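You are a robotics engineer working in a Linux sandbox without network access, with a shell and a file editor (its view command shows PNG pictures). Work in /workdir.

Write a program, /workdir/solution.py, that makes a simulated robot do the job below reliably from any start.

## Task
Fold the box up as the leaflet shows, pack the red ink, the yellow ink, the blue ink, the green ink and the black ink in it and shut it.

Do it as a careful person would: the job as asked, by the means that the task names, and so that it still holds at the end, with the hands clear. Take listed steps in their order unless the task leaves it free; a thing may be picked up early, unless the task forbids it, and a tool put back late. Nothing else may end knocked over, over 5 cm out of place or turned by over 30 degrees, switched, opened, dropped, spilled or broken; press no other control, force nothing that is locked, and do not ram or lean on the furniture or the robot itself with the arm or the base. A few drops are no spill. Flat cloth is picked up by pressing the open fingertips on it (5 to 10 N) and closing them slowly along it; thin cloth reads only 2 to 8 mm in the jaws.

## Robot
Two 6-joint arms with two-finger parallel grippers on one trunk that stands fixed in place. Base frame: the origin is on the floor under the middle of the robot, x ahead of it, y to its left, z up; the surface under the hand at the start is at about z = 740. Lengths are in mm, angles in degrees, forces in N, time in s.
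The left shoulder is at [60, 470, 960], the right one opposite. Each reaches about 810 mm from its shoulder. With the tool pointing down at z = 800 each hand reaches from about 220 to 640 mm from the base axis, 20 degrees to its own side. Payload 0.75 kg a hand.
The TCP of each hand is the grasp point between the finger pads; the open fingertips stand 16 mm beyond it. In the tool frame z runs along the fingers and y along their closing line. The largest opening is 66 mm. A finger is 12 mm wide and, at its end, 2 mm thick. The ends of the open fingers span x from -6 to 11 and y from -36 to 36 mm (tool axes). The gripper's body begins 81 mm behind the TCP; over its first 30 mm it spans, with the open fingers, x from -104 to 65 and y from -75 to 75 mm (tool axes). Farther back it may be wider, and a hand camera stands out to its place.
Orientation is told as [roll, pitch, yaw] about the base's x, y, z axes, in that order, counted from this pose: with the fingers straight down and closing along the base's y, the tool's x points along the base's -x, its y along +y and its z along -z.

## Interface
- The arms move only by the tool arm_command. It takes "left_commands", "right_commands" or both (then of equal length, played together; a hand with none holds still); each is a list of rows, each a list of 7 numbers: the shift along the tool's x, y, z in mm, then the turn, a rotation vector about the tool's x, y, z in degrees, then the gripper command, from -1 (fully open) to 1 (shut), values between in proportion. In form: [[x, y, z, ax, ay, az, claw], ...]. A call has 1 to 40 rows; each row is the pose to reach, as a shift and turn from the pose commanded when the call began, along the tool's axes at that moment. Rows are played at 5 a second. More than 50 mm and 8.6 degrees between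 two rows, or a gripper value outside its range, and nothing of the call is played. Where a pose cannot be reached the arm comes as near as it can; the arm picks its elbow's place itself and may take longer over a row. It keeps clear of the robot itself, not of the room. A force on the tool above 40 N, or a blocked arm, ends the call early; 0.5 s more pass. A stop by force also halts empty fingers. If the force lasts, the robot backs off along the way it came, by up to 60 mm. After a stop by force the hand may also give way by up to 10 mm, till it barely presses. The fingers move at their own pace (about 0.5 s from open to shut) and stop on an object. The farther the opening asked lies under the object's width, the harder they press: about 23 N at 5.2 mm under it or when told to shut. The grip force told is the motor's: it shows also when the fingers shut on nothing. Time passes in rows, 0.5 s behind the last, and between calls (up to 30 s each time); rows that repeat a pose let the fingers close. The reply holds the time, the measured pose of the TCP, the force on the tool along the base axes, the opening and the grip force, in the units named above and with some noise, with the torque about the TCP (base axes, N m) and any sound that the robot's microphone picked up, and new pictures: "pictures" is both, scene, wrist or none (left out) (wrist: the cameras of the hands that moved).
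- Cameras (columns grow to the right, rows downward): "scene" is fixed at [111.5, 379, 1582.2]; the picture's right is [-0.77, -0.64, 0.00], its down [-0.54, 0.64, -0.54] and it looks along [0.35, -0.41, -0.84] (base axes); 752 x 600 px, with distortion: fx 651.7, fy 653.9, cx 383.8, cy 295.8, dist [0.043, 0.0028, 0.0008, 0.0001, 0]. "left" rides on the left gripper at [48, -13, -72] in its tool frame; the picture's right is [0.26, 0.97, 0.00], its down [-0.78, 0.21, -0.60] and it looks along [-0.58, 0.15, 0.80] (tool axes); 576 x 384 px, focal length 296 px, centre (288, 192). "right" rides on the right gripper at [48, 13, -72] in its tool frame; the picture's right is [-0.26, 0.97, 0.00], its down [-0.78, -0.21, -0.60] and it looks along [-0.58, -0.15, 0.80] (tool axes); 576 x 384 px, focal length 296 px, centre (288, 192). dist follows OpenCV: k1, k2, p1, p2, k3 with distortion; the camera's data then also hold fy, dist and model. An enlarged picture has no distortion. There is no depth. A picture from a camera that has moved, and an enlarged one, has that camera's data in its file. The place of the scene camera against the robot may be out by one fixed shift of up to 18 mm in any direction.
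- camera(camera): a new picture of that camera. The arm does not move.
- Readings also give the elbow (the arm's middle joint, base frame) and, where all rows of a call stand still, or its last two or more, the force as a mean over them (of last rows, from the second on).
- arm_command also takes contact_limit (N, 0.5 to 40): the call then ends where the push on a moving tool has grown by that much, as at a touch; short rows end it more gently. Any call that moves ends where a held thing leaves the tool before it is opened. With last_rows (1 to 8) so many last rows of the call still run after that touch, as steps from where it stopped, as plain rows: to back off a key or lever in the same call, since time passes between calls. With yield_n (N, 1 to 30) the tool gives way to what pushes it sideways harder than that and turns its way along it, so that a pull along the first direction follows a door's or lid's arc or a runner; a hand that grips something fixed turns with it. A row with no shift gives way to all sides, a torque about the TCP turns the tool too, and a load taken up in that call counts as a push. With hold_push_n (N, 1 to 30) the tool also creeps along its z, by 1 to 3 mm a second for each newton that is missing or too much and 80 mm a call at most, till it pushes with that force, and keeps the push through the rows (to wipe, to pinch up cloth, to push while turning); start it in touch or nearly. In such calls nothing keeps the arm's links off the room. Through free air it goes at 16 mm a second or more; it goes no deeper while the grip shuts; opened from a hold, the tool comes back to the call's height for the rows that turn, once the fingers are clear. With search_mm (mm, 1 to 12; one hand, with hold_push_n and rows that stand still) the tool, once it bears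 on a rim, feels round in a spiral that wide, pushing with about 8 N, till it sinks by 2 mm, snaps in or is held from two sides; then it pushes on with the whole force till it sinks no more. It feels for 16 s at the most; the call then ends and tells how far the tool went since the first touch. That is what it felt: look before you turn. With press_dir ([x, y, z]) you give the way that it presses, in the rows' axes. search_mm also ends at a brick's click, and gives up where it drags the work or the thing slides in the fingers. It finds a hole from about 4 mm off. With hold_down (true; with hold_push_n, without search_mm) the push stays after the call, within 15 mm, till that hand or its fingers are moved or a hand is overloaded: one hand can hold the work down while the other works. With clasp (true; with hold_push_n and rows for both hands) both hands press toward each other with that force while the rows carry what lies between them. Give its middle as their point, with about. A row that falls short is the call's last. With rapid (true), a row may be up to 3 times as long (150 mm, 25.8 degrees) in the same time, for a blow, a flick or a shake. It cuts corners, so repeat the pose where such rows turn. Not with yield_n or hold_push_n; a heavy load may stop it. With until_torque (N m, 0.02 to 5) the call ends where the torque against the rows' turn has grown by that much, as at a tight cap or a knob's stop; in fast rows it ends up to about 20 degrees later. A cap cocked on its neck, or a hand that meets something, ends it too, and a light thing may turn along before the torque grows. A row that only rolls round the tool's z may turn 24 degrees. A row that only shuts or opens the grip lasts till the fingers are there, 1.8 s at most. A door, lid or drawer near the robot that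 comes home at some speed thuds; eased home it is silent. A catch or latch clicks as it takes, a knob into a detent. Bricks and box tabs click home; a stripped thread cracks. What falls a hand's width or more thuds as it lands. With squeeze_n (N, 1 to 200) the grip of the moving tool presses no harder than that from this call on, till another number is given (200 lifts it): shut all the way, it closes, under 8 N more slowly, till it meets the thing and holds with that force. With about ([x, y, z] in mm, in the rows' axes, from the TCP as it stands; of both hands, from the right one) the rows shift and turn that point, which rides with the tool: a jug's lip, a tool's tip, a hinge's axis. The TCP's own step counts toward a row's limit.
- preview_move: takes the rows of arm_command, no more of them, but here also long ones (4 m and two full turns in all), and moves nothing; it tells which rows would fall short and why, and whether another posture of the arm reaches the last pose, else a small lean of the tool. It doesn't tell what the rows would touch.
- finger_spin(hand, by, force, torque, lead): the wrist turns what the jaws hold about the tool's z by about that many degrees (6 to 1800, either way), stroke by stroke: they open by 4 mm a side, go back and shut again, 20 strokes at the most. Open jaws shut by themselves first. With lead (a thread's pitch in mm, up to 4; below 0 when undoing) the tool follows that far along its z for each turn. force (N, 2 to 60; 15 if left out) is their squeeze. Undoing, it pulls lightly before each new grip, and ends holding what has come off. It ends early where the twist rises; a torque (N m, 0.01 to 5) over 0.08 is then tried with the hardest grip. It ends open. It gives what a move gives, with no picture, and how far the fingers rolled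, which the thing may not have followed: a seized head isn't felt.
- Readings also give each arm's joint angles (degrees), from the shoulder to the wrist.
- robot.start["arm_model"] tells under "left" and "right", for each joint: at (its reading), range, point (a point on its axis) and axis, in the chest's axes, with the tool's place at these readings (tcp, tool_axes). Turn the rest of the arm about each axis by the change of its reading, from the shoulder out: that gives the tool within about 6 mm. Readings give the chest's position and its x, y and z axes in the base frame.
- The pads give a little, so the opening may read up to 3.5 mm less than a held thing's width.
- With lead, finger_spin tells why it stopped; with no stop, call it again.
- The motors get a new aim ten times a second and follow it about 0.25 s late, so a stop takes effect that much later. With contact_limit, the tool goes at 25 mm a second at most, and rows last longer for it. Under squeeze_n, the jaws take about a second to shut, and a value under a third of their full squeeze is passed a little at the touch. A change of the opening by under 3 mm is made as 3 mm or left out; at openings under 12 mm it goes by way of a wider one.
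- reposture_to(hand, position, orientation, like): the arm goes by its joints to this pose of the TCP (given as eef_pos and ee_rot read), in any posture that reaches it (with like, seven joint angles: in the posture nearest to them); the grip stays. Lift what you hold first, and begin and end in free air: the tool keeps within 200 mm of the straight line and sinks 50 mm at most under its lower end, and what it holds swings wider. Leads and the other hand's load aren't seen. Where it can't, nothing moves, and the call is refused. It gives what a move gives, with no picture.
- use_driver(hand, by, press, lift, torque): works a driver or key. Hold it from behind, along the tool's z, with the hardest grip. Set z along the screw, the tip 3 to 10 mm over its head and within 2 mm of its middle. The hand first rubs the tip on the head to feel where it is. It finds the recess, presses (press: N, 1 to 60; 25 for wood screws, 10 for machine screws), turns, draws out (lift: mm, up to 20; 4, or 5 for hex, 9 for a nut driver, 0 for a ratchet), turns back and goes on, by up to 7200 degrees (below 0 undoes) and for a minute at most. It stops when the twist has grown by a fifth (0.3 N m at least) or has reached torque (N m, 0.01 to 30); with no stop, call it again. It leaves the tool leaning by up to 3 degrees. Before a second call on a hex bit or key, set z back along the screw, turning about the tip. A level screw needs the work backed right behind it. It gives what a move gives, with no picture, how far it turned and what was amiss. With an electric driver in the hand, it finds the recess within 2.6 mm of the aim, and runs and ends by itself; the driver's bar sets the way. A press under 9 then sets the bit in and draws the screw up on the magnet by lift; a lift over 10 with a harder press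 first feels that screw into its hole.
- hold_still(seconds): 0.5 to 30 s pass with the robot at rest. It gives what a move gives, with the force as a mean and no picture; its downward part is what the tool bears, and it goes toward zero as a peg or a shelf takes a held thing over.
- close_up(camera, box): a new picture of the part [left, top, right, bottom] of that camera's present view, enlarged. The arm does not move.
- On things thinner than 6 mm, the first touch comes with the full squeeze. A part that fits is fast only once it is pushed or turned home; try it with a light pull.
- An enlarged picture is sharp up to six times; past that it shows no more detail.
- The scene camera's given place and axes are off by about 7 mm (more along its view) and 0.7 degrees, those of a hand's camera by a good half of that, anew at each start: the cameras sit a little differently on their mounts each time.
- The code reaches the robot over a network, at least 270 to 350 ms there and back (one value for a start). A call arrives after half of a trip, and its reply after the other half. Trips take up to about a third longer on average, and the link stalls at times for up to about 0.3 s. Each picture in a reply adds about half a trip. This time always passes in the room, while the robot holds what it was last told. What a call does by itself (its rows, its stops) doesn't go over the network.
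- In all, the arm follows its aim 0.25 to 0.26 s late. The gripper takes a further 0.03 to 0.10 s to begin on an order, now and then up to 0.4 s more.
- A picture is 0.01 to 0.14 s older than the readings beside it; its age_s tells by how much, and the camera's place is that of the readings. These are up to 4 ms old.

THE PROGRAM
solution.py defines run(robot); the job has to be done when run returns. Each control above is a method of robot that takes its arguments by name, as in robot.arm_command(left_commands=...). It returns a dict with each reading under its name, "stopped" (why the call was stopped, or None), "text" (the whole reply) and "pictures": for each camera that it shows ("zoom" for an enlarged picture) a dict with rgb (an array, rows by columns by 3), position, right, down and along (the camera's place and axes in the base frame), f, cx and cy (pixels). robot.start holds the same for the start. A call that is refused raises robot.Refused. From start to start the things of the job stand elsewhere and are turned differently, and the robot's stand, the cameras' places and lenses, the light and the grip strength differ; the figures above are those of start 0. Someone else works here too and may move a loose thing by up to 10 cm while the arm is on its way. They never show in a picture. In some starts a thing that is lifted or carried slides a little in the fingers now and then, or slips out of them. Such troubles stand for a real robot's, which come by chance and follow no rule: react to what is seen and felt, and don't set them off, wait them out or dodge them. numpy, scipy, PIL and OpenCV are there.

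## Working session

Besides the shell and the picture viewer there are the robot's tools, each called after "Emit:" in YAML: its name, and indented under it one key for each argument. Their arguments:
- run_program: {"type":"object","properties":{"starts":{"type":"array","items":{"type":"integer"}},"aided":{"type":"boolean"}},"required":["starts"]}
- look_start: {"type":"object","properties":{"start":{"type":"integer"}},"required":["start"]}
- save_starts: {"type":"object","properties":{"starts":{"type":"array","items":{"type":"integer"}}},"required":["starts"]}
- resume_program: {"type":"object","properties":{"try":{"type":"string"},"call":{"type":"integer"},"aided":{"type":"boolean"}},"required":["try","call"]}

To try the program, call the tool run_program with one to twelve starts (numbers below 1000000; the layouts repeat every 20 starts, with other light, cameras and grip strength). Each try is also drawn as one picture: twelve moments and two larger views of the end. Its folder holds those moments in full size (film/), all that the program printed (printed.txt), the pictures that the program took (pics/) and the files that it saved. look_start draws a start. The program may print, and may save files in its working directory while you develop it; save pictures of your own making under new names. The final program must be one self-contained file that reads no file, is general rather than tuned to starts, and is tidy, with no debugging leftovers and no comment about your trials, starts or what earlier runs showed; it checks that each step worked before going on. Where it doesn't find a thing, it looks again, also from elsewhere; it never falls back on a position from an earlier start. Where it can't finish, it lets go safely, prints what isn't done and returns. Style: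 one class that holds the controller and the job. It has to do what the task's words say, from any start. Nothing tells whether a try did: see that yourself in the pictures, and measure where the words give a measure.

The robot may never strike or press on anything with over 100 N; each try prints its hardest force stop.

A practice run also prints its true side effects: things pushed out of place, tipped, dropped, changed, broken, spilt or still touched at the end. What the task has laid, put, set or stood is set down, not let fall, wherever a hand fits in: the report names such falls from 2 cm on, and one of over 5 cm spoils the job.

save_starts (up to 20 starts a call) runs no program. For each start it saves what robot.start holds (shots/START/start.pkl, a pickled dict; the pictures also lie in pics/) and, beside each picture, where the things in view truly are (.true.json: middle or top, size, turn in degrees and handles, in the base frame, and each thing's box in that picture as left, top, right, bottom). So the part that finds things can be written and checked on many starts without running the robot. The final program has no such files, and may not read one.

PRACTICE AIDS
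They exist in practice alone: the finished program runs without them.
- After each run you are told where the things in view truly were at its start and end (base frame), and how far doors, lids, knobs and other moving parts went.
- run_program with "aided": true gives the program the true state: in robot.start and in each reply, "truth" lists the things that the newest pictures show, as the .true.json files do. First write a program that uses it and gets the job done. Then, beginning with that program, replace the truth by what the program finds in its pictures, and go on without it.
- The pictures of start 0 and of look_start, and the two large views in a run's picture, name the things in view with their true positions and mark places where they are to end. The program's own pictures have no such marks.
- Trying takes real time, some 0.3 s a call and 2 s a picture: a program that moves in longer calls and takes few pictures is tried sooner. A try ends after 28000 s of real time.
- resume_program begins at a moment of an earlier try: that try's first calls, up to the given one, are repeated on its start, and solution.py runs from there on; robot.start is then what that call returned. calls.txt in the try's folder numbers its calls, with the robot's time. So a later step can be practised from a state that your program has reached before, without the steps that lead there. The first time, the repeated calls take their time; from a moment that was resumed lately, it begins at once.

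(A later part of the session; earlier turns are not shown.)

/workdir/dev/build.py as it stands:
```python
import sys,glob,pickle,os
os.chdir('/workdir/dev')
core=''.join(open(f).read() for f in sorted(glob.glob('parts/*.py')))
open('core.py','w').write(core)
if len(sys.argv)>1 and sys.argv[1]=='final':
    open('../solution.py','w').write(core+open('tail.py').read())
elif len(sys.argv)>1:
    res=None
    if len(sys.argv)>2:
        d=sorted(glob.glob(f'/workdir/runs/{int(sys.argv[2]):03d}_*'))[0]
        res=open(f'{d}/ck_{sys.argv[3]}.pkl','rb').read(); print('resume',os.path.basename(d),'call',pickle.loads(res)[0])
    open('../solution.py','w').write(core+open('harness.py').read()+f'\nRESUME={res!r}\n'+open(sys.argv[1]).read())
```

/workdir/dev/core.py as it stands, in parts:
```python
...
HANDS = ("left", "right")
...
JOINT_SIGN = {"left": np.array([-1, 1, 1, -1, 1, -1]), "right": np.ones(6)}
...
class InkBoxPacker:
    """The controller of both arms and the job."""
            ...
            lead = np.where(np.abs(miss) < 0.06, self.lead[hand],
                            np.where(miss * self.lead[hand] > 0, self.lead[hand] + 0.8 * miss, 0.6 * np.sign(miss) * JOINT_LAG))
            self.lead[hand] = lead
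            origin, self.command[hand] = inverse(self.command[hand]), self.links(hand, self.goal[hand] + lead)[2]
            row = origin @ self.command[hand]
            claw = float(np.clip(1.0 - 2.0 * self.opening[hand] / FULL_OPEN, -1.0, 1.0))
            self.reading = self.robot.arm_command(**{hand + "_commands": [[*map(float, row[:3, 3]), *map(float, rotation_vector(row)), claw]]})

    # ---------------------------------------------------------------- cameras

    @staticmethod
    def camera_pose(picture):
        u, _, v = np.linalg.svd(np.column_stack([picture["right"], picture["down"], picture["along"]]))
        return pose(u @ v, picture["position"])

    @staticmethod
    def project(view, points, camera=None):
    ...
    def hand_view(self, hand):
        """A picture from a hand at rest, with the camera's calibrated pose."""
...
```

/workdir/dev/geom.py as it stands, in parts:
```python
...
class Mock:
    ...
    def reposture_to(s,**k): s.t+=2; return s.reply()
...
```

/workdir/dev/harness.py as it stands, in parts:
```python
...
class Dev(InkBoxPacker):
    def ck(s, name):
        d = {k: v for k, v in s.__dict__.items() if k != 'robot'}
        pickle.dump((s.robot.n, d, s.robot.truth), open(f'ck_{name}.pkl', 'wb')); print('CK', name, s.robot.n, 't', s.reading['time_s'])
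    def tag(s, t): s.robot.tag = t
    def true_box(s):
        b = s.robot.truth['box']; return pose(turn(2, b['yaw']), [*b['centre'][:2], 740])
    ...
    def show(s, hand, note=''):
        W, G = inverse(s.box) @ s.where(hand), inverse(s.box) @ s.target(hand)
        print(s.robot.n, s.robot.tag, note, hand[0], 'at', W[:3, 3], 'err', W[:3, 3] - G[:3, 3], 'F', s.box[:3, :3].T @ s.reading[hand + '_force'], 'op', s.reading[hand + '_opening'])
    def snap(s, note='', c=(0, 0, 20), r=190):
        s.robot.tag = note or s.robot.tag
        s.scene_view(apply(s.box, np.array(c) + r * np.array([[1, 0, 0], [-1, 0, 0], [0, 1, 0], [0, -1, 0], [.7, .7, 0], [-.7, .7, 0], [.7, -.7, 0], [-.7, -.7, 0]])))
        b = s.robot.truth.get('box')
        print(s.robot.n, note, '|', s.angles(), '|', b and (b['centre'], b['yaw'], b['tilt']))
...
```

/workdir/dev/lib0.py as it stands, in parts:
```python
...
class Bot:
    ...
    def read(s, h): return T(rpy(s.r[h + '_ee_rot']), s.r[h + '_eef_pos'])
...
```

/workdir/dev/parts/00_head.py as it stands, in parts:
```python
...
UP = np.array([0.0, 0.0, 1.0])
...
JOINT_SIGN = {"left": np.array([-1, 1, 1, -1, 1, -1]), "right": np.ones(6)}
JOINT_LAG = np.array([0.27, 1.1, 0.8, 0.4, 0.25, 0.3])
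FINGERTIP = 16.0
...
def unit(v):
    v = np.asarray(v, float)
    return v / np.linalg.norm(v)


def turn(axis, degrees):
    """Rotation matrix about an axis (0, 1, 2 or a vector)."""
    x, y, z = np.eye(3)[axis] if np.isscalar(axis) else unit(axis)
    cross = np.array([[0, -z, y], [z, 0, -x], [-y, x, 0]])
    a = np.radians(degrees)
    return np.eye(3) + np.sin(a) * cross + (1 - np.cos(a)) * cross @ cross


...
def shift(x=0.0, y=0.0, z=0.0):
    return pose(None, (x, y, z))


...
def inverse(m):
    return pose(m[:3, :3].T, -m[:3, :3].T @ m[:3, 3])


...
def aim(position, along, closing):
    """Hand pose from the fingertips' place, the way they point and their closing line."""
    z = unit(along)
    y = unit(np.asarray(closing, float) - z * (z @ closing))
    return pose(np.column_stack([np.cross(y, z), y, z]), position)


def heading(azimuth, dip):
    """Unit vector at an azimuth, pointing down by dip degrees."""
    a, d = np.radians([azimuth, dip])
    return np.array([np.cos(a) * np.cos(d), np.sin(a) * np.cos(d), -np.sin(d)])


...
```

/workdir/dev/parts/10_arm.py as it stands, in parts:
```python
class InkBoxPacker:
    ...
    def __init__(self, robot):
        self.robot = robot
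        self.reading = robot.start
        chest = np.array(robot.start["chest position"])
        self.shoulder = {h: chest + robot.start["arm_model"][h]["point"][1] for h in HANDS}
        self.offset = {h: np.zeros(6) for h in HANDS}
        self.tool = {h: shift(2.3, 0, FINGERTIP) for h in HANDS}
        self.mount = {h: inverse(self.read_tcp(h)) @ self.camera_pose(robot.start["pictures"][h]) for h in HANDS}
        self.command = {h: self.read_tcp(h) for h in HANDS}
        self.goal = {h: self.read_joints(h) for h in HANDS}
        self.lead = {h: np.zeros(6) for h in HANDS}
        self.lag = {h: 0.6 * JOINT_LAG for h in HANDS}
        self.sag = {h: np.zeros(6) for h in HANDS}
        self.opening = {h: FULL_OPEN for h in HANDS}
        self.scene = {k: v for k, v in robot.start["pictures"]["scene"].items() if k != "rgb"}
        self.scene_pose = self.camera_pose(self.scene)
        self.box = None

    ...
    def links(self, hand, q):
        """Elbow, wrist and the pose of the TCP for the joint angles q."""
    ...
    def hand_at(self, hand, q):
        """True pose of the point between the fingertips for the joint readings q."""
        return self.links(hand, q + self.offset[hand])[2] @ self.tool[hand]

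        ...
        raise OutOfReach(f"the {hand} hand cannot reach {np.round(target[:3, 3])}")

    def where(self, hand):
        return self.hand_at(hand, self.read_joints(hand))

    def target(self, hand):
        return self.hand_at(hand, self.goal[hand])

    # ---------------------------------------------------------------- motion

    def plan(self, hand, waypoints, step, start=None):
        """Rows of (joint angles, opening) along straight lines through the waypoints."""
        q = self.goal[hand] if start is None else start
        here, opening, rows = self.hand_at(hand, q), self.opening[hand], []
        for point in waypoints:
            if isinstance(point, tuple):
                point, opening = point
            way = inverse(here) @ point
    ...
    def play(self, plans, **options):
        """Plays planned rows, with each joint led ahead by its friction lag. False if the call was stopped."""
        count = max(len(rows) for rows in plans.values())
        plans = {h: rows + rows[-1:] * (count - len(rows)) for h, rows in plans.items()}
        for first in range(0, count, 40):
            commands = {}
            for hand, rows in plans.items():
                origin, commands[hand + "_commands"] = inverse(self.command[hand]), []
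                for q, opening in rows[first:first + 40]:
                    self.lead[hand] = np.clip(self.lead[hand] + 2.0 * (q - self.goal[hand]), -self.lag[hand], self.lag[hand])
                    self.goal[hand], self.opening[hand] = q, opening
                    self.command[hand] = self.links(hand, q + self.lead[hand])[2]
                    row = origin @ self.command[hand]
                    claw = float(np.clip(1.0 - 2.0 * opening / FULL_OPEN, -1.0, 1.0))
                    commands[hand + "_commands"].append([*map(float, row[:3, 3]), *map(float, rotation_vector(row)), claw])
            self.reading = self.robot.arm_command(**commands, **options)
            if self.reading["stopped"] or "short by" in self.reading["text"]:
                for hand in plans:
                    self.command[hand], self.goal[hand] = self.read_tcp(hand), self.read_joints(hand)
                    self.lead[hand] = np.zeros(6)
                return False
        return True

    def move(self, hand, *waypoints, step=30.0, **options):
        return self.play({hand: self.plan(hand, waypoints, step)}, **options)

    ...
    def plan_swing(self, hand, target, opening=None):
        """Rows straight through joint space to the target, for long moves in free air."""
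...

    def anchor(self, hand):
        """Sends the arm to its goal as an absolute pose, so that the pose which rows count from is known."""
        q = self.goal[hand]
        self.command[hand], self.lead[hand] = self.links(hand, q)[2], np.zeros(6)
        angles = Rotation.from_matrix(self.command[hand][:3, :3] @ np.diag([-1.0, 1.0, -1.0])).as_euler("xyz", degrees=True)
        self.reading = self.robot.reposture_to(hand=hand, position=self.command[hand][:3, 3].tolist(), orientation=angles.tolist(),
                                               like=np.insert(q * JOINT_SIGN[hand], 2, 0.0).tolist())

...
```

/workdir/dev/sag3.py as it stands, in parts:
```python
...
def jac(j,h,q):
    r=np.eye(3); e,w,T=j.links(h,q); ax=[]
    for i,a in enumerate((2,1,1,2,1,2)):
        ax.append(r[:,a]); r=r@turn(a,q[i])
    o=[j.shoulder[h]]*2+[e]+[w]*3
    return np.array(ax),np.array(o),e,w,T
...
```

```bash
cd /workdir/dev; cat > sag4.py <<'E'
exec(open('sag3.py').read().split('rows=[]')[0])
np.set_printoptions(precision=2)
rows=[]
for d in sorted(glob.glob('/workdir/runs/010_*')):
    L=pickle.load(open(d+'/log.pkl','rb'))
    class R: start=dict(L[0])
    j=InkBoxPacker(R)
    for h in HANDS:
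        for e in L[1:]:
            if e['tag'] not in('wait0','wait1'): continue
            q=np.array(e[h+'_joint angles'])[[0,1,3,4,5,6]]*JOINT_SIGN[h]; err=e['goal'][h]-q
            ax,o,el,w,T=jac(j,h,q); s=j.shoulder[h]
            rad=np.array([np.cos(np.radians(q[0])),np.sin(np.radians(q[0])),0])
            tau=np.einsum('ij,ij->i',ax,np.cross(T[:3,3]-o,e[h+'_force'])/1000+e[h+'_torque'])
            J=np.cross(ax,T[:3,3]-o).T*np.pi/180
            if abs(q[4])>25: rows.append((err,[(el-s)@rad,(w-el)@rad,(T[:3,3]-w)@rad],tau,1 if e['tag']=='wait1' else -1,J,d[-2:]+h[0],q))
err=np.array([r[0] for r in rows]);X=np.array([r[1] for r in rows])/1000;tau=np.array([r[2] for r in rows]);sg=np.array([r[3] for r in rows])
res=np.zeros_like(err)
for i in range(6):
    load={1:X@[1,.62,.1],2:X@[0,1,.15]}.get(i,np.zeros(len(sg)))
    A=np.c_[load,np.ones(len(sg)),sg,sg*load]
    x=np.linalg.lstsq(A,err[:,i],rcond=1e-6)[0]; res[:,i]=err[:,i]-A@x; print(i,x,res[:,i].std())
C=np.array([r[4]@d for r,d in zip(rows,res)]); print(C.std(0))
print(np.corrcoef(res.T))
for r,d,t in list(zip(rows,res,tau))[:20]: print(r[5],r[3],r[6].round(),d,t)
E
python3 sag4.py
```

```text
0 [ 0.   -0.03  0.13  0.  ] 0.14762330032192122
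1 [-3.14 -0.19  0.44  1.87] 0.1639348361246881
2 [ 0.09 -0.37  0.68 -1.31] 0.2763664104303252
3 [0.   0.03 0.14 0.  ] 0.23879166985200476
4 [ 0.   -0.07  0.27  0.  ] 0.23502521619075295
5 [ 0.   -0.05  0.13  0.  ] 0.2623818429725614
[0.76 0.9  1.04]
[[ 1.   -0.01 -0.15 -0.19  0.22  0.6 ]
 [-0.01  1.   -0.62 -0.09  0.26  0.02]
 [-0.15 -0.62  1.    0.12 -0.72 -0.14]
 [-0.19 -0.09  0.12  1.   -0.14 -0.52]
 [ 0.22  0.26 -0.72 -0.14  1.    0.23]
 [ 0.6   0.02 -0.14 -0.52  0.23  1.  ]]
10l -1 [-12. -17. 111.  -4.  77. -12.] [-0.22 -0.29  0.32 -0.2  -0.25 -0.3 ] [0.32 1.62 1.2  0.34 0.   0.03]
10l 1 [ -8. -15. 114.  -0.  81.  -8.] [-0.39 -0.05  0.24  0.13 -0.3  -0.56] [-0.27 -0.75 -0.78 -0.25 -0.22 -0.04]
10l -1 [-42. -10. 126. -12.  40. -68.] [ 0.01 -0.2  -0.15  0.27  0.55 -0.03] [ 0.49  1.7   0.97  0.18  0.06 -0.03]
10l 1 [-39.  -8. 130.  -8.  44. -64.] [ 0.24 -0.16 -0.1  -0.3   0.4   0.31] [-0.11 -1.4  -1.49 -0.18 -0.45 -0.03]
10l -1 [-39.  34.  55.  -3.  77.  -9.] [ 0.12 -0.28  0.56 -0.02 -0.31 -0.12] [ 0.03  2.9   1.82  0.13  0.26 -0.  ]
10l 1 [-36.  36.  60.   0.  80.  -6.] [ 0.25 -0.09 -0.42 -0.    0.45  0.32] [-0.37 -1.61 -1.21 -0.2  -0.38  0.  ]
10l -1 [ -29.   18.  100.  -60.   46. -143.] [-0.2   0.22  0.15 -0.8  -0.28  0.58] [-0.1   2.19  1.35  0.53  0.05  0.09]
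10l 1 [ -26.   20.  104.  -57.   49. -139.] [ 0.14  0.22 -0.33 -0.28  0.28  0.02] [-0.19 -1.83 -1.39 -0.61 -0.05 -0.09]
10l -1 [-17. -36. 140.  -5.  56. 103.] [-0.04 -0.09 -0.38 -0.09  0.44  0.13] [-0.04  1.36  1.78  0.11  0.25  0.03]
10l 1 [-14. -33. 143.  -1.  60. 107.] [-0.01  0.01  0.02 -0.37 -0.01  0.27] [-0.31 -0.85 -1.21 -0.32 -0.25 -0.01]
10r -1 [  4. -18. 111.  -4.  77.   4.] [ 0.2  -0.   -0.17 -0.1  -0.05  0.22] [ 0.42  1.43  0.81  0.37 -0.13  0.02]
10r 1 [  9. -15. 115.  -0.  80.   8.] [-0.37  0.04  0.05 -0.07 -0.2  -0.24] [-0.08 -1.1  -0.96 -0.21 -0.07 -0.06]
10r -1 [ 34. -10. 126.   4.  41.  60.] [ 0.28  0.07 -0.02  0.15 -0.25  0.35] [-0.34  1.66  0.98 -0.08  0.12  0.04]
10r 1 [ 38.  -8. 130.   7.  45.  64.] [ 0.01  0.51 -0.18  0.17 -0.3  -0.21] [ 0.01 -1.33 -1.14  0.01 -0.18 -0.04]
10r -1 [32. 34. 56. -4. 76.  2.] [-0.02  0.09 -0.59  0.03  0.17 -0.24] [-0.2   2.69  1.42  0.04  0.08  0.03]
10r 1 [35. 35. 60. -1. 80.  5.] [ 0.01  0.48 -0.97 -0.04  0.63  0.2 ] [-0.58 -1.53 -1.08 -0.31 -0.35 -0.04]
10r -1 [ 22.  19. 100.  53.  46. 136.] [ 0.09 -0.19  0.57  0.61 -0.26 -0.44] [ 0.13  2.7   1.63 -0.36  0.02  0.05]
10r 1 [ 26.  20. 104.  57.  49. 139.] [-0.18  0.01  0.1  -0.07  0.19  0.  ] [-0.45 -1.37 -0.78  0.17 -0.1   0.  ]
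10r -1 [  10.  -36.  139.   -3.   57. -111.] [-0.01 -0.3   0.33  0.21 -0.05 -0.04] [0.14 1.38 1.58 0.16 0.14 0.02]
10r 1 [  14.  -34.  142.    1.   61. -107.] [-0.38  0.2   0.53  0.24 -0.6  -0.6 ] [-0.25 -0.65 -0.62 -0.28 -0.07 -0.02]
```

```bash
cd /workdir/dev; cat > sag5.py <<'E'
exec(open('sag3.py').read().split('rows=[]')[0])
np.set_printoptions(precision=2)
L=pickle.load(open('/workdir/runs/009_start11/log.pkl','rb'))
class R: start=pickle.load(open('/workdir/shots/11/start.pkl','rb'))
j=InkBoxPacker(R); rows=[]
for h in HANDS:
    for e in L[3:]:
        if e['call']!='arm_command': continue
        q=np.array(e[h+'_joint angles'])[[0,1,3,4,5,6]]*JOINT_SIGN[h]; err=e['goal'][h]+e['lead'][h]-q
        ax,o,el,w,T=jac(j,h,q); s=j.shoulder[h]
        rad=np.array([np.cos(np.radians(q[0])),np.sin(np.radians(q[0])),0])
        load=np.array([(el-s)@rad,(w-el)@rad,(T[:3,3]-w)@rad])@[1,.62,.1]/1000
        err-=[0,-3.14*load-.19,-.34,0,-.07,0]
        tau=np.einsum('ij,ij->i',ax,np.cross(T[:3,3]-o,e[h+'_force'])/1000+e[h+'_torque'])
        rows.append((err,tau))
        if h=='right' and e['n']%3==0 or e['n']==48: print(e['n'],h,err,tau,q.round())
E=np.radians([r[0] for r in rows]);T=np.array([r[1] for r in rows])
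print(-(T*T).sum(0)/(E*T).sum(0),-(E*T).sum(0)/(E*E).sum(0))
E
python3 sag5.py
```

```text
48 left [ 0.23  2.74  1.12  1.11 -0.06 -1.1 ] [ -0.64 -11.29  -5.99  -0.3   -1.42  -0.  ] [-64.  50.  78. -19.  16.  36.]
42 right [ 0.23  1.31 -0.38  0.51  0.27 -0.23] [ 1.33  0.65  3.03 -0.6   2.22  0.03] [ 17.  48.  67.  37.  86. -78.]
45 right [0.23 1.3  0.42 0.71 0.47 0.27] [ 0.3  -1.27 -0.57  0.27  0.02 -0.02] [ 20.  51.  70.  40.  89. -76.]
48 right [-0.17 -1.18  0.02  0.31 -0.03 -0.23] [-0.65  1.37 -0.4  -0.14 -0.98  0.03] [ 18.  50.  67.  37.  86. -78.]
51 right [ 0.7   1.15  1.26 -0.41  0.1   0.44] [-3.57 -7.27 -7.01  1.35 -2.75 -0.19] [ 20.  57.  64.  40.  78. -81.]
[200.48 214.32 329.57 156.35 354.93  20.31] [179.31 182.48 314.74  20.02 236.31   4.04]
```

```bash
cd /workdir/dev; python3 - <<'E'
s=open('parts/00_head.py').read()
s=s.replace("JOINT_LAG = np.array([0.27, 1.1, 0.8, 0.4, 0.25, 0.3])","JOINT_LAG = np.array([0.13, 0.44, 0.3, 0.14, 0.27, 0.13])\nJOINT_STIFFNESS = np.array([200.0, 240.0, 300.0, 150.0, 200.0, 20.0])")
open('parts/00_head.py','w').write(s)
s=open('parts/10_arm.py').read()
s=s.replace("""        self.lag = {h: 0.6 * JOINT_LAG for h in HANDS}
        self.sag = {h: np.zeros(6) for h in HANDS}
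""","")
s=s.replace("""                    self.lead[hand] = np.clip(self.lead[hand] + 2.0 * (q - self.goal[hand]), -self.lag[hand], self.lag[hand])
                    self.goal[hand], self.opening[hand] = q, opening
                    self.command[hand] = self.links(hand, q + self.lead[hand])[2]
""","""                    sag, lag = self.give(hand, q)
                    self.lead[hand] = np.clip(self.lead[hand] + 3.0 * (q - self.goal[hand]), -lag, lag)
                    self.goal[hand], self.opening[hand] = q, opening
                    self.command[hand] = self.links(hand, q + self.lead[hand] - sag)[2]
""")
s=s.replace("""    # ---------------------------------------------------------------- motion
""","""    def give(self, hand, q):
        \"\"\"How far the joints sag under the arm's weight, and how far friction makes them lag (degrees).\"\"\"
        elbow, wrist, tcp = self.links(hand, q)
        outward = heading(q[0], 0.0)
        load = outward @ (elbow - self.shoulder[hand] + 0.62 * (wrist - elbow) + 0.1 * (tcp[:3, 3] - wrist)) / 1000.0
        return np.array([0, 0.19 + 3.14 * load, 0.34, 0, 0.07, 0]), JOINT_LAG + [0, 1.87 * max(load, 0.0), 0, 0, 0, 0]

    def strain(self, hand, q, force):
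        \"\"\"How far the joints' aims must lie beyond q for the fingertips to push with this force.\"\"\"
        elbow, wrist, _ = self.links(hand, q)
        r, axes = np.eye(3), []
        for axis, angle in zip((2, 1, 1, 2, 1, 2), q):
            axes.append(r[:, axis])
            r = r @ turn(axis, angle)
        levers = (self.hand_at(hand, q)[:3, 3] - np.array([self.shoulder[hand]] * 2 + [elbow] + [wrist] * 3)) / 1000.0
        return np.degrees((np.cross(axes, levers) @ force) / JOINT_STIFFNESS)

    # ---------------------------------------------------------------- motion
""")
a=s.index("    def anchor(self, hand):"); b=s.index("    # ---------------------------------------------------------------- cameras")
s=s[:a]+'''    def press(self, hand, force):
        """Lets a hand that stands in touch push with a force."""
        q = self.goal[hand]
        extra = self.strain(hand, q, np.asarray(force, float))
        return self.play({hand: [(q + extra * s, self.opening[hand]) for s in (0.4, 0.7, 1.0)]})

    def anchor(self, hand):
        """Sends the arm to its goal as an absolute pose, so that the pose which rows count from is known."""
        q = self.goal[hand] - self.give(hand, self.goal[hand])[0]
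        self.command[hand], self.lead[hand] = self.links(hand, q)[2], np.zeros(6)
        angles = Rotation.from_matrix(self.command[hand][:3, :3] @ np.diag([-1.0, 1.0, -1.0])).as_euler("xyz", degrees=True)
        self.reading = self.robot.reposture_to(hand=hand, position=self.command[hand][:3, 3].tolist(), orientation=angles.tolist(),
                                               like=np.insert(q * JOINT_SIGN[hand], 2, 0.0).tolist())

'''+s[b:]
open('parts/10_arm.py','w').write(s)
E
cat > x3.py <<'E'
def ph(s, tip, z, y, finger=0, opening=66):
    M = aim(tip, z, y); return s.box @ M @ shift(y=-finger * opening / 2)
def scoop(t, phi, psi, flip=1):
    t = unit(t); n = np.cos(np.radians(phi)) * t + np.sin(np.radians(phi)) * UP
    z = turn(n, psi) @ (np.sin(np.radians(phi)) * t - np.cos(np.radians(phi)) * UP)
    return z, n * flip
def experiment(s):
    for h in HANDS: s.anchor(h)
    H = lambda x, y, z: ph(s, [x, y, z], heading(90, 55), [-1, 0, 0])
    if H(0,0,0)[2, 0] > 0: H = lambda x, y, z: ph(s, [x, y, z], heading(90, 55), [1, 0, 0])
    z, y = scoop([1, 0, 0], 25, -35); f = -1
    if aim([0,0,0], z, y)[2, 0] > 0: y = -y; f = 1
    P = lambda x, zz, yy=45: ph(s, [x, yy, zz], z, y, f)
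    s.play({'left': s.plan_swing('left', H(25, -90, 80), 66), 'right': s.plan_swing('right', P(-140, 80, 80))})
    s.tag('hold'); s.move('left', H(25, -45, 40))
    s.move('left', H(25, -45, 6), step=8); s.show('left'); s.press('left', [0, 0, -18]); s.show('left')
    def sh(n):
        W = inverse(s.box) @ s.where('right') @ shift(y=f * 33); print(s.robot.n, n, W[:3, 3], s.box[:3, :3].T @ s.reading['right_force'])
    s.tag('lift'); s.move('right', P(-150, 60), P(-150, 12)); sh(12)
    for zz in (3,): s.move('right', P(-150, zz), step=4); sh(zz)
    s.ck('pre')
    for x in (-138, -130, -124): s.move('right', P(x, 3), step=4); sh(x)
    s.hand_view('right'); print(s.angles())
    arc = lambda a, r=38: P(-91.5 - r * np.cos(np.radians(a)), 3 + r * np.sin(np.radians(a)))
    s.move('right', *[arc(a, 32) for a in (10, 20, 30, 40)], step=4); sh(40)
    s.hand_view('right'); print(s.angles())
    z, y = scoop([1, 0, 0], 10, -35); y = -f * y
    for top in (60, 90, 115, 140, 160):
        s.move('right', *[arc(a, 34) for a in range(max(40, top - 60), top + 1, 5)], step=8); sh(top)
        s.hand_view('right'); print('  held', s.angles())
        s.move('right', *[arc(a, 34) for a in range(top - 10, top - 71, -10) if a > 15], step=8); sh('back')
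        s.hand_view('right'); print('  free', s.angles())
    s.move('right', P(-130, 120)); s.snap('released')
E
python3 build.py x3.py 5 cal; python3 geom.py
```

```text
resume 005_start11 call 39
 Traceback (most recent call last):
  File "/workdir/dev/geom.py", line 74, in dry
    try: ns['experiment'](j)
         ~~~~~~~~~~~~~~~~^^^
  File "<string>", line 520, in experiment
  File "/workdir/dev/geom.py", line 71, in chk
    return play(s,plans,**k)
  File "<string>", line 234, in play
AttributeError: 'Dev' object has no attribute 'lag'. Did you mean: 'tag'?

 
time 4Traceback (most recent call last):
  File "<stdin>", line 36, in <module>
ValueError: substring not found
```

```bash
cd /workdir/dev; python3 - <<'E'
s=open('parts/10_arm.py').read()
s=s.replace("""        self.lag = {h: 0.6 * JOINT_LAG for h in HANDS}
        self.sag = {h: np.zeros(6) for h in HANDS}
""","")
s=s.replace("""                    self.lead[hand] = np.clip(self.lead[hand] + 2.0 * (q - self.goal[hand]), -self.lag[hand], self.lag[hand])
                    self.goal[hand], self.opening[hand] = q, opening
                    self.command[hand] = self.links(hand, q + self.lead[hand])[2]
""","""                    sag, lag = self.give(hand, q)
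                    self.lead[hand] = np.clip(self.lead[hand] + 3.0 * (q - self.goal[hand]), -lag, lag)
                    self.goal[hand], self.opening[hand] = q, opening
                    self.command[hand] = self.links(hand, q + self.lead[hand] - sag)[2]
""")
s=s.replace("""    # ---------------------------------------------------------------- motion
""","""    def give(self, hand, q):
        \"\"\"How far the joints sag under the arm's weight, and how far friction makes them lag (degrees).\"\"\"
        elbow, wrist, tcp = self.links(hand, q)
        outward = heading(q[0], 0.0)
        load = outward @ (elbow - self.shoulder[hand] + 0.62 * (wrist - elbow) + 0.1 * (tcp[:3, 3] - wrist)) / 1000.0
        return np.array([0, 0.19 + 3.14 * load, 0.34, 0, 0.07, 0]), JOINT_LAG + [0, 1.87 * max(load, 0.0), 0, 0, 0, 0]

    def strain(self, hand, q, force):
        \"\"\"How far the joints' aims must lie beyond q for the fingertips to push with this force.\"\"\"
        elbow, wrist, _ = self.links(hand, q)
        r, axes = np.eye(3), []
        for axis, angle in zip((2, 1, 1, 2, 1, 2), q):
            axes.append(r[:, axis])
            r = r @ turn(axis, angle)
        levers = (self.hand_at(hand, q)[:3, 3] - np.array([self.shoulder[hand]] * 2 + [elbow] + [wrist] * 3)) / 1000.0
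        return np.degrees((np.cross(axes, levers) @ force) / JOINT_STIFFNESS)

    # ---------------------------------------------------------------- motion
""")
a=s.index("    def anchor(self, hand):")
s=s[:a]+'''    def press(self, hand, force):
        """Lets a hand that stands in touch push with a force."""
        q = self.goal[hand]
        extra = self.strain(hand, q, np.asarray(force, float))
        return self.play({hand: [(q + extra * s, self.opening[hand]) for s in (0.4, 0.7, 1.0)]})

    def anchor(self, hand):
        """Sends the arm to its goal as an absolute pose, so that the pose which rows count from is known."""
        q = self.goal[hand] - self.give(hand, self.goal[hand])[0]
        self.command[hand], self.lead[hand] = self.links(hand, q)[2], np.zeros(6)
        angles = Rotation.from_matrix(self.command[hand][:3, :3] @ np.diag([-1.0, 1.0, -1.0])).as_euler("xyz", degrees=True)
        self.reading = self.robot.reposture_to(hand=hand, position=self.command[hand][:3, 3].tolist(), orientation=angles.tolist(),
                                               like=np.insert(q * JOINT_SIGN[hand], 2, 0.0).tolist())
'''
open('parts/10_arm.py','w').write(s)
E
python3 build.py x3.py 5 cal; python3 geom.py
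```

```text
resume 005_start11 call 39
 
hold llow=8
lift rleaf=13 rlow=39
time 54
```

Emit:
resume_program:
  try: "005_start11"
  call: 39
  aided: true

```text
start 11: the program ran to its end; ended at 174 s after 48 calls; force stops 0; side effects: inkbox is still touched; picture: runs/011_start11/film.png
truly, at the start (base frame, mm): box middle [357.0, -140.0, 741.0], turned -172.0 degrees; red ink middle [418.0, 112.0, 750.0], turned 122.0 degrees; box inside top [357.0, -141.0, 743.0], turned -172.0 degrees; yellow ink middle [327.0, 200.0, 750.0], turned 66.0 degrees; blue ink middle [513.0, 68.0, 750.0], turned 91.0 degrees; green ink middle [403.0, 196.0, 750.0], turned -58.0 degrees; box front wall middle [343.0, -45.0, 741.0], turned to -0.0 degrees (shut 90.0, open 0.0); box wall top middle [339.0, -18.0, 741.0], turned to -0.0 degrees (shut 90.0, open 0.0); box inner wall middle [335.0, 9.0, 741.0], turned to 0.0 degrees (shut 90.0, open 0.0); box right front ear middle [229.0, -59.0, 741.0], turned to -0.0 degrees (shut 90.0, open 0.0); box right side middle [242.0, -156.0, 741.0], turned to 0.0 degrees (shut 90.0, open 0.0); box left front ear middle [457.0, -27.0, 741.0], turned to -0.0 degrees (shut 90.0, open 0.0); box left side middle [471.0, -123.0, 741.0], turned to 0.0 degrees (shut 90.0, open 0.0); box back wall middle [370.0, -234.0, 741.0], turned to -0.0 degrees (shut 90.0, open 0.0); box right back ear middle [256.0, -250.0, 741.0], turned to 0.0 degrees (shut 90.0, open 0.0); box left back ear middle [484.0, -218.0, 741.0], turned to 0.0 degrees (shut 90.0, open 0.0)
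truly, at the end (base frame, mm): box middle [352.0, -141.0, 741.0], turned -173.0 degrees; red ink middle [418.0, 112.0, 750.0], turned 122.0 degrees; yellow ink middle [327.0, 200.0, 750.0], turned 66.0 degrees; blue ink middle [513.0, 68.0, 750.0], turned 91.0 degrees; green ink middle [403.0, 196.0, 750.0], turned -58.0 degrees; black ink middle [572.0, 154.0, 750.0], turned 37.0 degrees; box front wall middle [341.0, -46.0, 742.0], turned to 0.0 degrees (shut 90.0, open 0.0); box wall top middle [338.0, -19.0, 742.0], turned to -0.0 degrees (shut 90.0, open 0.0); box right front ear middle [226.0, -58.0, 742.0], turned to 0.0 degrees (shut 90.0, open 0.0); box inner wall middle [335.0, 8.0, 742.0], turned to -0.0 degrees (shut 90.0, open 0.0); box right side middle [238.0, -155.0, 742.0], turned to 0.0 degrees (shut 90.0, open 0.0); box left back ear middle [478.0, -222.0, 743.0], turned to -0.0 degrees (shut 90.0, open 0.0); box left side middle [467.0, -128.0, 744.0], turned to 4.8 degrees (shut 90.0, open 0.0); box left front ear middle [456.0, -31.0, 743.0], turned to 0.0 degrees (shut 90.0, open 0.0); box back wall middle [364.0, -236.0, 741.0], turned to 0.0 degrees (shut 90.0, open 0.0); box right back ear middle [249.0, -249.0, 742.0], turned to 0.0 degrees (shut 90.0, open 0.0)
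truly, parts that move: box front wall turns from 90 (shut) to 0 (open) degrees: -0 at the start, -0 to -0 on the way, 0 at the end; box wall top turns from 90 (shut) to 0 (open) degrees: -0 at the start, -0 to -0 on the way, -0 at the end; box inner wall turns from 90 (shut) to 0 (open) degrees: 0 at the start, 0 to 0 on the way, -0 at the end; box right front ear turns from 90 (shut) to 0 (open) degrees: -0 at the start, -0 to -0 on the way, 0 at the end; box right side turns from 90 (shut) to 0 (open) degrees: 0 at the start, 0 to 0 on the way, 0 at the end; box left front ear turns from 90 (shut) to 0 (open) degrees: -0 at the start, -0 to -0 on the way, 0 at the end; box left side turns from 90 (shut) to 0 (open) degrees: 0 at the start, 0 to 5.1 on the way, 4.8 at the end; box back wall turns from 90 (shut) to 0 (open) degrees: -0 at the start, -0 to -0 on the way, 0 at the end
44 hold  l at [ 25.7 -45.1   7. ] err [ 0.7 -0.1  1. ] F [  3.8 -10.1   5.1] op 66.0
45 hold  l at [ 25.4 -44.4   6.3] err [-7.2 19.3 37.2] F [-3.8  8.6 22.2] op 66.0
46 12 [-150.    46.8   11.1] [11.4  4.1  2.7]
47 3 [-151.2   46.1    5.6] [15.9  6.4  9. ]
CK pre 47 t 116.1
48 -138 [-142.2   47.1    5.8] [-14.6  -1.8  -3.4]
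49 -130 [-139.7   47.6    8.1] [-20.8  -3.6  -5.9]
50 -124 [-136.5   49.6   10. ] [-24.2  -2.8  -5.2]
ls=5
53 40 [-119.2   44.5   24.4] [-11.9  -3.5  -5.7]
ls=5
56 60 [-110.    46.3   31.8] [-9.9 -1.7 -5.5]
  held ls=5
59 back [-121.9   45.3   14.4] [8.3 1.1 3.4]
  free ls=5
62 90 [-92.7  46.   37. ] [-10.5  -1.6  -4.5]
  held ls=5
65 back [-123.6   45.4   14.1] [8.6 2.  2.9]
  free ls=5
68 115 [-78.9  46.1  34.1] [-9.3 -2.4 -4.6]
  held ls=5
71 back [-114.9   45.1   26.6] [9.7 0.9 1.5]
  free ls=5
74 140 [-66.8  46.1  25.5] [-2.   0.2 -4.3]
  held ls=5
77 back [-102.4   46.    34.6] [9.8 1.4 1.8]
  free ls=5
80 160 [-61.1  45.7  15. ] [-2.1  0.2  3.4]
  held ls=5
83 back [-91.1  44.7  37.1] [9.2 1.2 1.9]
  free ls=5
87 released | ls=5 | ([352.0, -141.0, 741.0], -173.0, 0)
CK end 87 t 173.7
```

```bash
cd /workdir/dev; python3 an.py 11 right,zoom 3 500 "0:2]+P[-1:"; python3 - <<'E'
import pickle
L=pickle.load(open('/workdir/runs/011_start11/log.pkl','rb'))
for e in L:
    t={x['name']:x for x in e.get('truth',[]) or []}
    if 'box left side' in t: print(e['n'],e['call'],t['box left side']['now'],t['box left side']['centre'],t.get('box',{}).get('centre'),t.get('box',{}).get('tilt'))
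print(t['box left side'])
E
```

```text
39 start 0.0 [471.0, -123.0, 741.0] [357.0, -140.0, 741.0] 0
40 reposture_to 0.0 [471.0, -123.0, 741.0] [357.0, -140.0, 741.0] 0
41 reposture_to 0.0 [471.0, -123.0, 741.0] [357.0, -140.0, 741.0] 0
42 arm_command 0.0 [471.0, -123.0, 741.0] [357.0, -140.0, 741.0] 0
43 arm_command 0.0 [471.0, -123.0, 741.0] [357.0, -140.0, 741.0] 0
44 arm_command 0.0 [471.0, -124.0, 741.0] [357.0, -140.0, 741.0] 0
45 arm_command 0.0 [471.0, -124.0, 741.0] [357.0, -140.0, 741.0] 0
46 arm_command 0.0 [471.0, -124.0, 741.0] [357.0, -140.0, 741.0] 0
47 arm_command 0.0 [471.0, -124.0, 741.0] [357.0, -140.0, 741.0] 0
48 arm_command 0.0 [471.0, -124.0, 741.0] [357.0, -140.0, 741.0] 0
49 arm_command 2.5 [471.0, -124.0, 743.0] [356.0, -140.0, 741.0] 0
50 arm_command 4.7 [469.0, -126.0, 744.0] [354.0, -141.0, 741.0] 0
51 hold_still 5.1 [468.0, -127.0, 744.0] [354.0, -141.0, 741.0] 0
52 camera 5.1 [468.0, -127.0, 744.0] [354.0, -141.0, 741.0] 0
53 arm_command 4.7 [467.0, -129.0, 743.0] [352.0, -142.0, 741.0] 0
54 hold_still 4.7 [467.0, -129.0, 743.0] [352.0, -142.0, 741.0] 0
55 camera 4.7 [467.0, -129.0, 743.0] [352.0, -142.0, 741.0] 0
56 arm_command 4.8 [467.0, -129.0, 743.0] [352.0, -142.0, 741.0] 0
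57 hold_still 4.8 [467.0, -128.0, 743.0] [352.0, -142.0, 741.0] 0
58 camera 4.8 [467.0, -128.0, 743.0] [352.0, -142.0, 741.0] 0
59 arm_command 4.8 [467.0, -128.0, 743.0] [352.0, -142.0, 741.0] 0
60 hold_still 4.8 [467.0, -128.0, 743.0] [352.0, -142.0, 741.0] 0
61 camera 4.8 [467.0, -128.0, 743.0] [352.0, -142.0, 741.0] 0
62 arm_command 4.8 [467.0, -128.0, 743.0] [352.0, -142.0, 741.0] 0
63 hold_still 4.8 [467.0, -128.0, 743.0] [352.0, -142.0, 741.0] 0
64 camera 4.8 [467.0, -128.0, 743.0] [352.0, -142.0, 741.0] 0
65 arm_command 4.8 [467.0, -128.0, 743.0] [352.0, -142.0, 741.0] 0
66 hold_still 4.8 [467.0, -128.0, 743.0] [352.0, -142.0, 741.0] 0
67 camera 4.8 [467.0, -128.0, 743.0] [352.0, -142.0, 741.0] 0
68 arm_command 4.8 [467.0, -128.0, 743.0] [352.0, -142.0, 741.0] 0
69 hold_still 4.8 [467.0, -128.0, 744.0] [352.0, -142.0, 741.0] 0
70 camera 4.8 [467.0, -128.0, 744.0] [352.0, -142.0, 741.0] 0
71 arm_command 4.8 [467.0, -128.0, 744.0] [352.0, -142.0, 741.0] 0
72 hold_still 4.8 [467.0, -128.0, 744.0] [352.0, -142.0, 741.0] 0
73 camera 4.8 [467.0, -128.0, 744.0] [352.0, -142.0, 741.0] 0
74 arm_command 4.8 [467.0, -128.0, 744.0] [352.0, -141.0, 741.0] 0
75 hold_still 4.8 [467.0, -128.0, 744.0] [352.0, -141.0, 741.0] 0
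76 camera 4.8 [467.0, -128.0, 744.0] [352.0, -141.0, 741.0] 0
77 arm_command 4.8 [467.0, -128.0, 744.0] [352.0, -141.0, 741.0] 0
78 hold_still 4.8 [467.0, -128.0, 744.0] [352.0, -141.0, 741.0] 0
79 camera 4.8 [467.0, -128.0, 744.0] [352.0, -141.0, 741.0] 0
80 arm_command 4.8 [467.0, -128.0, 744.0] [352.0, -141.0, 741.0] 0
81 hold_still 4.8 [467.0, -128.0, 744.0] [352.0, -141.0, 741.0] 0
82 camera 4.8 [467.0, -128.0, 744.0] [352.0, -141.0, 741.0] 0
83 arm_command 4.8 [467.0, -128.0, 744.0] [352.0, -141.0, 741.0] 0
84 hold_still 4.8 [467.0, -128.0, 744.0] [352.0, -141.0, 741.0] 0
85 camera 4.8 [467.0, -128.0, 744.0] [352.0, -141.0, 741.0] 0
86 arm_command 4.8 [467.0, -128.0, 744.0] [352.0, -141.0, 741.0] 0
87 close_up 4.8 [467.0, -128.0, 744.0] [352.0, -141.0, 741.0] 0
{'name': 'box left side', 'centre': [467.0, -128.0, 744.0], 'moves': 'turns', 'axis': [0.12, -0.99, 0.0], 'pivot': [443.0, -131.0, 741.0], 'now': 4.8, 'shut_open': [90.0, 0.0]}
```

View /workdir/v.png

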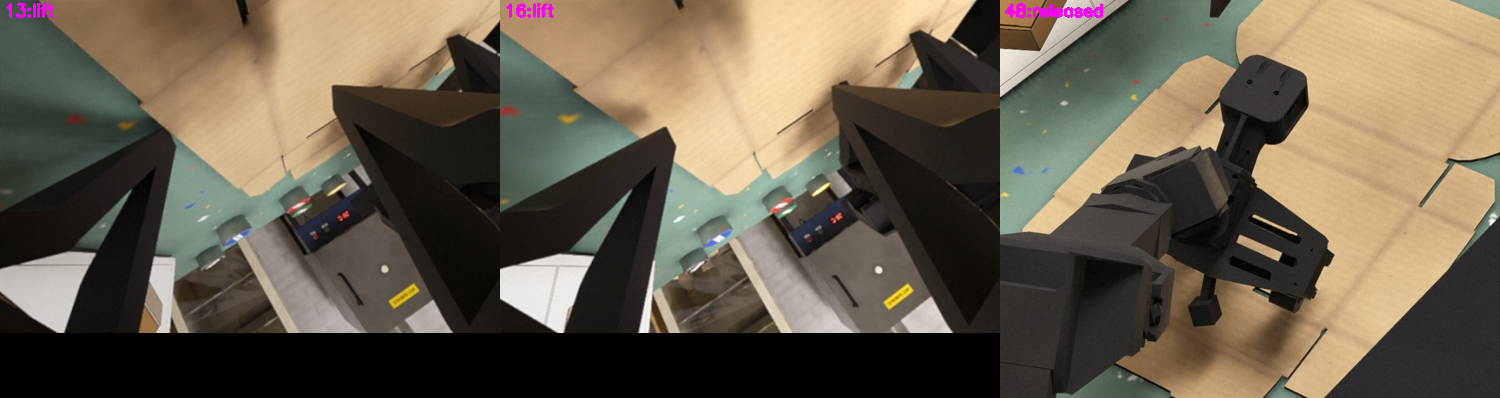

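```bash
cd /workdir/dev; cat > x5.py <<'E'
def ph(s, tip, z, y, finger=0, opening=66):
    M = aim(tip, z, y); return s.box @ M @ shift(y=-finger * opening / 2)
def scoop(t, phi, psi, flip=1):
    t = unit(t); n = np.cos(np.radians(phi)) * t + np.sin(np.radians(phi)) * UP
    z = turn(n, psi) @ (np.sin(np.radians(phi)) * t - np.cos(np.radians(phi)) * UP)
    return z, n * flip
def experiment(s):
    z, y = scoop([1, 0, 0], 25, -35); f = -1
    if aim([0,0,0], z, y)[2, 0] > 0: y = -y; f = 1
    P = lambda x, zz, yy=45: ph(s, [x, yy, zz], z, y, f)
    b0 = s.true_box(); c0 = s.box.copy()
    def sh(n):
        B = s.true_box() @ inverse(b0) @ c0
        W = inverse(B) @ s.where('right') @ shift(y=f * 33); print(n, W[[0, 2], 3], (s.box[:3, :3].T @ s.reading['right_force'])[[0, 2]], s.angles(), 'bx %.0f' % (inverse(c0) @ B)[0, 3])
    s.tag('lift')
    s.move('right', P(-130, 1), step=4); sh('in')
    for zz in (4, 7, 10, 13): s.move('right', P(-130 + zz * .2, zz), step=4); sh(zz)
    s.move('right', P(-152, 12), step=6); sh('out')
    s.move('right', P(-152, 3), step=4); sh('down')
    s.move('right', P(-132, 3), step=4); sh('under')
    arc = lambda a, r=38: P(-91.5 - r * np.cos(np.radians(a)), 3 + r * np.sin(np.radians(a)))
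    for a in (10, 20, 30, 40): s.move('right', arc(a, 38), step=4); sh(a)
    s.move('right', P(-155, 24), step=6); sh('out')
    s.move('right', P(-155, 5), P(-130, 5), step=6); sh('under')
    z, y = scoop([1, 0, 0], 15, -35); y = -f * y
    last = 10
    for top in (60, 90, 115, 140, 160):
        s.move('right', *[arc(a, 34) for a in range(last, top + 1, 5)], step=8); sh(f'held{top}')
        last = max(10, top - 80)
        s.move('right', *[arc(a, 34) for a in range(top - 10, last - 1, -10)], step=8); sh('back')
    s.move('right', P(-150, 40), P(-150, 100)); s.snap('released')
E
python3 build.py x5.py 11 pre; python3 geom.py
```

```text
resume 011_start11 call 47
ROW LIMIT right_commands 51.835205311838415 2.435690489802085
lift rleaf=9 rlow=37
time 59
```

Emit:
resume_program:
  try: "011_start11"
  call: 47
  aided: true

```text
start 11: the program ran to its end; ended at 172 s after 25 calls; force stops 0; side effects: inkbox is still touched; inkbox left side is still touched; picture: runs/012_start11/film.png
truly, at the start (base frame, mm): box middle [357.0, -140.0, 741.0], turned -172.0 degrees; red ink middle [418.0, 112.0, 750.0], turned 122.0 degrees; box inside top [357.0, -141.0, 743.0], turned -172.0 degrees; yellow ink middle [327.0, 200.0, 750.0], turned 66.0 degrees; blue ink middle [513.0, 68.0, 750.0], turned 91.0 degrees; green ink middle [403.0, 196.0, 750.0], turned -58.0 degrees; box front wall middle [343.0, -45.0, 741.0], turned to -0.0 degrees (shut 90.0, open 0.0); box wall top middle [339.0, -18.0, 741.0], turned to -0.0 degrees (shut 90.0, open 0.0); box inner wall middle [335.0, 9.0, 741.0], turned to 0.0 degrees (shut 90.0, open 0.0); box right front ear middle [229.0, -59.0, 741.0], turned to -0.0 degrees (shut 90.0, open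 0.0); box right side middle [242.0, -156.0, 741.0], turned to 0.0 degrees (shut 90.0, open 0.0); box left front ear middle [457.0, -27.0, 741.0], turned to -0.0 degrees (shut 90.0, open 0.0); box left side middle [471.0, -123.0, 741.0], turned to 0.0 degrees (shut 90.0, open 0.0); box back wall middle [370.0, -234.0, 741.0], turned to -0.0 degrees (shut 90.0, open 0.0); box right back ear middle [256.0, -250.0, 741.0], turned to 0.0 degrees (shut 90.0, open 0.0); box left back ear middle [484.0, -218.0, 741.0], turned to 0.0 degrees (shut 90.0, open 0.0)
truly, at the end (base frame, mm): box middle [352.0, -142.0, 741.0], turned -174.0 degrees; red ink middle [418.0, 112.0, 750.0], turned 122.0 degrees; box inside top [352.0, -143.0, 743.0], turned -174.0 degrees; yellow ink middle [327.0, 200.0, 750.0], turned 66.0 degrees; blue ink middle [513.0, 68.0, 750.0], turned 91.0 degrees; green ink middle [403.0, 196.0, 750.0], turned -58.0 degrees; black ink middle [572.0, 154.0, 750.0], turned 37.0 degrees; box front wall middle [341.0, -46.0, 742.0], turned to 0.0 degrees (shut 90.0, open 0.0); box left back ear middle [461.0, -225.0, 764.0], turned to -1.3 degrees (shut 90.0, open 0.0); box left side middle [450.0, -131.0, 765.0], turned to 72.8 degrees (shut 90.0, open 0.0); box wall top middle [338.0, -19.0, 742.0], turned to -0.0 degrees (shut 90.0, open 0.0); box right front ear middle [226.0, -58.0, 742.0], turned to 0.0 degrees (shut 90.0, open 0.0); box inner wall middle [335.0, 7.0, 742.0], turned to -0.0 degrees (shut 90.0, open 0.0); box back wall middle [363.0, -237.0, 741.0], turned to 0.0 degrees (shut 90.0, open 0.0); box right side middle [237.0, -155.0, 742.0], turned to 0.0 degrees (shut 90.0, open 0.0); box left front ear middle [440.0, -34.0, 764.0],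 turned to -1.2 degrees (shut 90.0, open 0.0)
truly, parts that move: box front wall turns from 90 (shut) to 0 (open) degrees: -0 at the start, -0 to -0 on the way, 0 at the end; box wall top turns from 90 (shut) to 0 (open) degrees: -0 at the start, -0 to -0 on the way, -0 at the end; box inner wall turns from 90 (shut) to 0 (open) degrees: 0 at the start, 0 to 0 on the way, -0 at the end; box right front ear turns from 90 (shut) to 0 (open) degrees: -0 at the start, -0 to -0 on the way, 0 at the end; box right side turns from 90 (shut) to 0 (open) degrees: 0 at the start, 0 to 0 on the way, 0 at the end; box left front ear turns from 90 (shut) to 0 (open) degrees: -0 at the start, -1.2 to -0 on the way, -1.2 at the end; box left side turns from 90 (shut) to 0 (open) degrees: 0 at the start, 0 to 135.1 on the way, 72.8 at the end; box back wall turns from 90 (shut) to 0 (open) degrees: -0 at the start, -0 to -0 on the way, 0 at the end
in [-140.8    6.9] [-20.7  -5.4] ls=1 bx 1
4 [-140.3    9.4] [-21.6  -6.3] ls=4 bx 1
7 [-139.5   11. ] [-20.1  -7.1] ls=6 bx 1
10 [-139.7   13.5] [-19.8  -7.2] ls=9 bx 2
13 [-138.9   16.1] [-19.  -8.] ls=12 bx 2
out [-153.6   10.7] [14.6  2.9]  bx 2
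down [-156.6    5.7] [8.6 6.4]  bx 2
under [-140.4    6.3] [-18.  -5.] ls=1 bx 2
10 [-139.7   12.6] [-20.   -5.9] ls=8 bx 2
20 [-138.6   18.3] [-20.3  -7.5] ls=15 bx 3
30 [-132.3   24.4] [-10.4  -4.7] ls=4 bx 3
40 [-125.7   27.3] [-13.9  -5.7] ls=4 bx 3
out [-157.7   22.9] [13.3  3.8] ls=4 bx 3
under [-139.1    7.8] [-17.6  -5.3] ls=6 bx 3
held60 [-124.8   39. ] [-17.1  -3.5] ls=48 bx 5
back [-138.1   13. ] [3.5 5.9] ls=15 bx 5
held90 [-104.9   42.1] [-14.1  -2.2] ls=74 bx 5
back [-131.4    8.2] [8.4 4.5] ls=35 bx 5
held115 [-90.   38.8] [-14.7  -3.6] ls=96 bx 5
back [-124.9   22.3] [10.4  2.8] ls=48 bx 5
held140 [-80.6  34.5] [-11.3   0.5] ls=115 bx 5
back [-114.9   32.8] [9.8 2.9] ls=59 bx 5
held160 [-75.3  25.2] [-3.2 11.2] lbe=-1 lfe=-1 ls=135 bx 5
back [-103.6   35.9] [9.3 2.9] lbe=-1 lfe=-1 ls=73 bx 5
Traceback (most recent call last):
  File "solution.py", line 509, in run
    try: experiment(job)
         ~~~~~~~~~~^^^^^
  File "solution.py", line 545, in experiment
    s.move('right', P(-150, 40), P(-150, 100)); s.snap('released')
    ~~~~~~^^^^^^^^^^^^^^^^^^^^^^^^^^^^^^^^^^^^
  File "solution.py", line 265, in move
    return self.play({hand: self.plan(hand, waypoints, step)}, **options)
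           ~~~~~~~~~^^^^^^^^^^^^^^^^^^^^^^^^^^^^^^^^^^^^^^^^^^^^^^^^^^^^^
  File "solution.py", line 256, in play
    self.reading = self.robot.arm_command(**commands, **options)
                   ~~~~~~~~~~~~~~~~~~~~~~^^^^^^^^^^^^^^^^^^^^^^^
  File "solution.py", line 482, in call
    r = f(**kw); s.n += 1; s.note(name, kw, r); return r
Refused: row 3 steps farther than a row can; nothing moved

CK end 71 t 171.7
```

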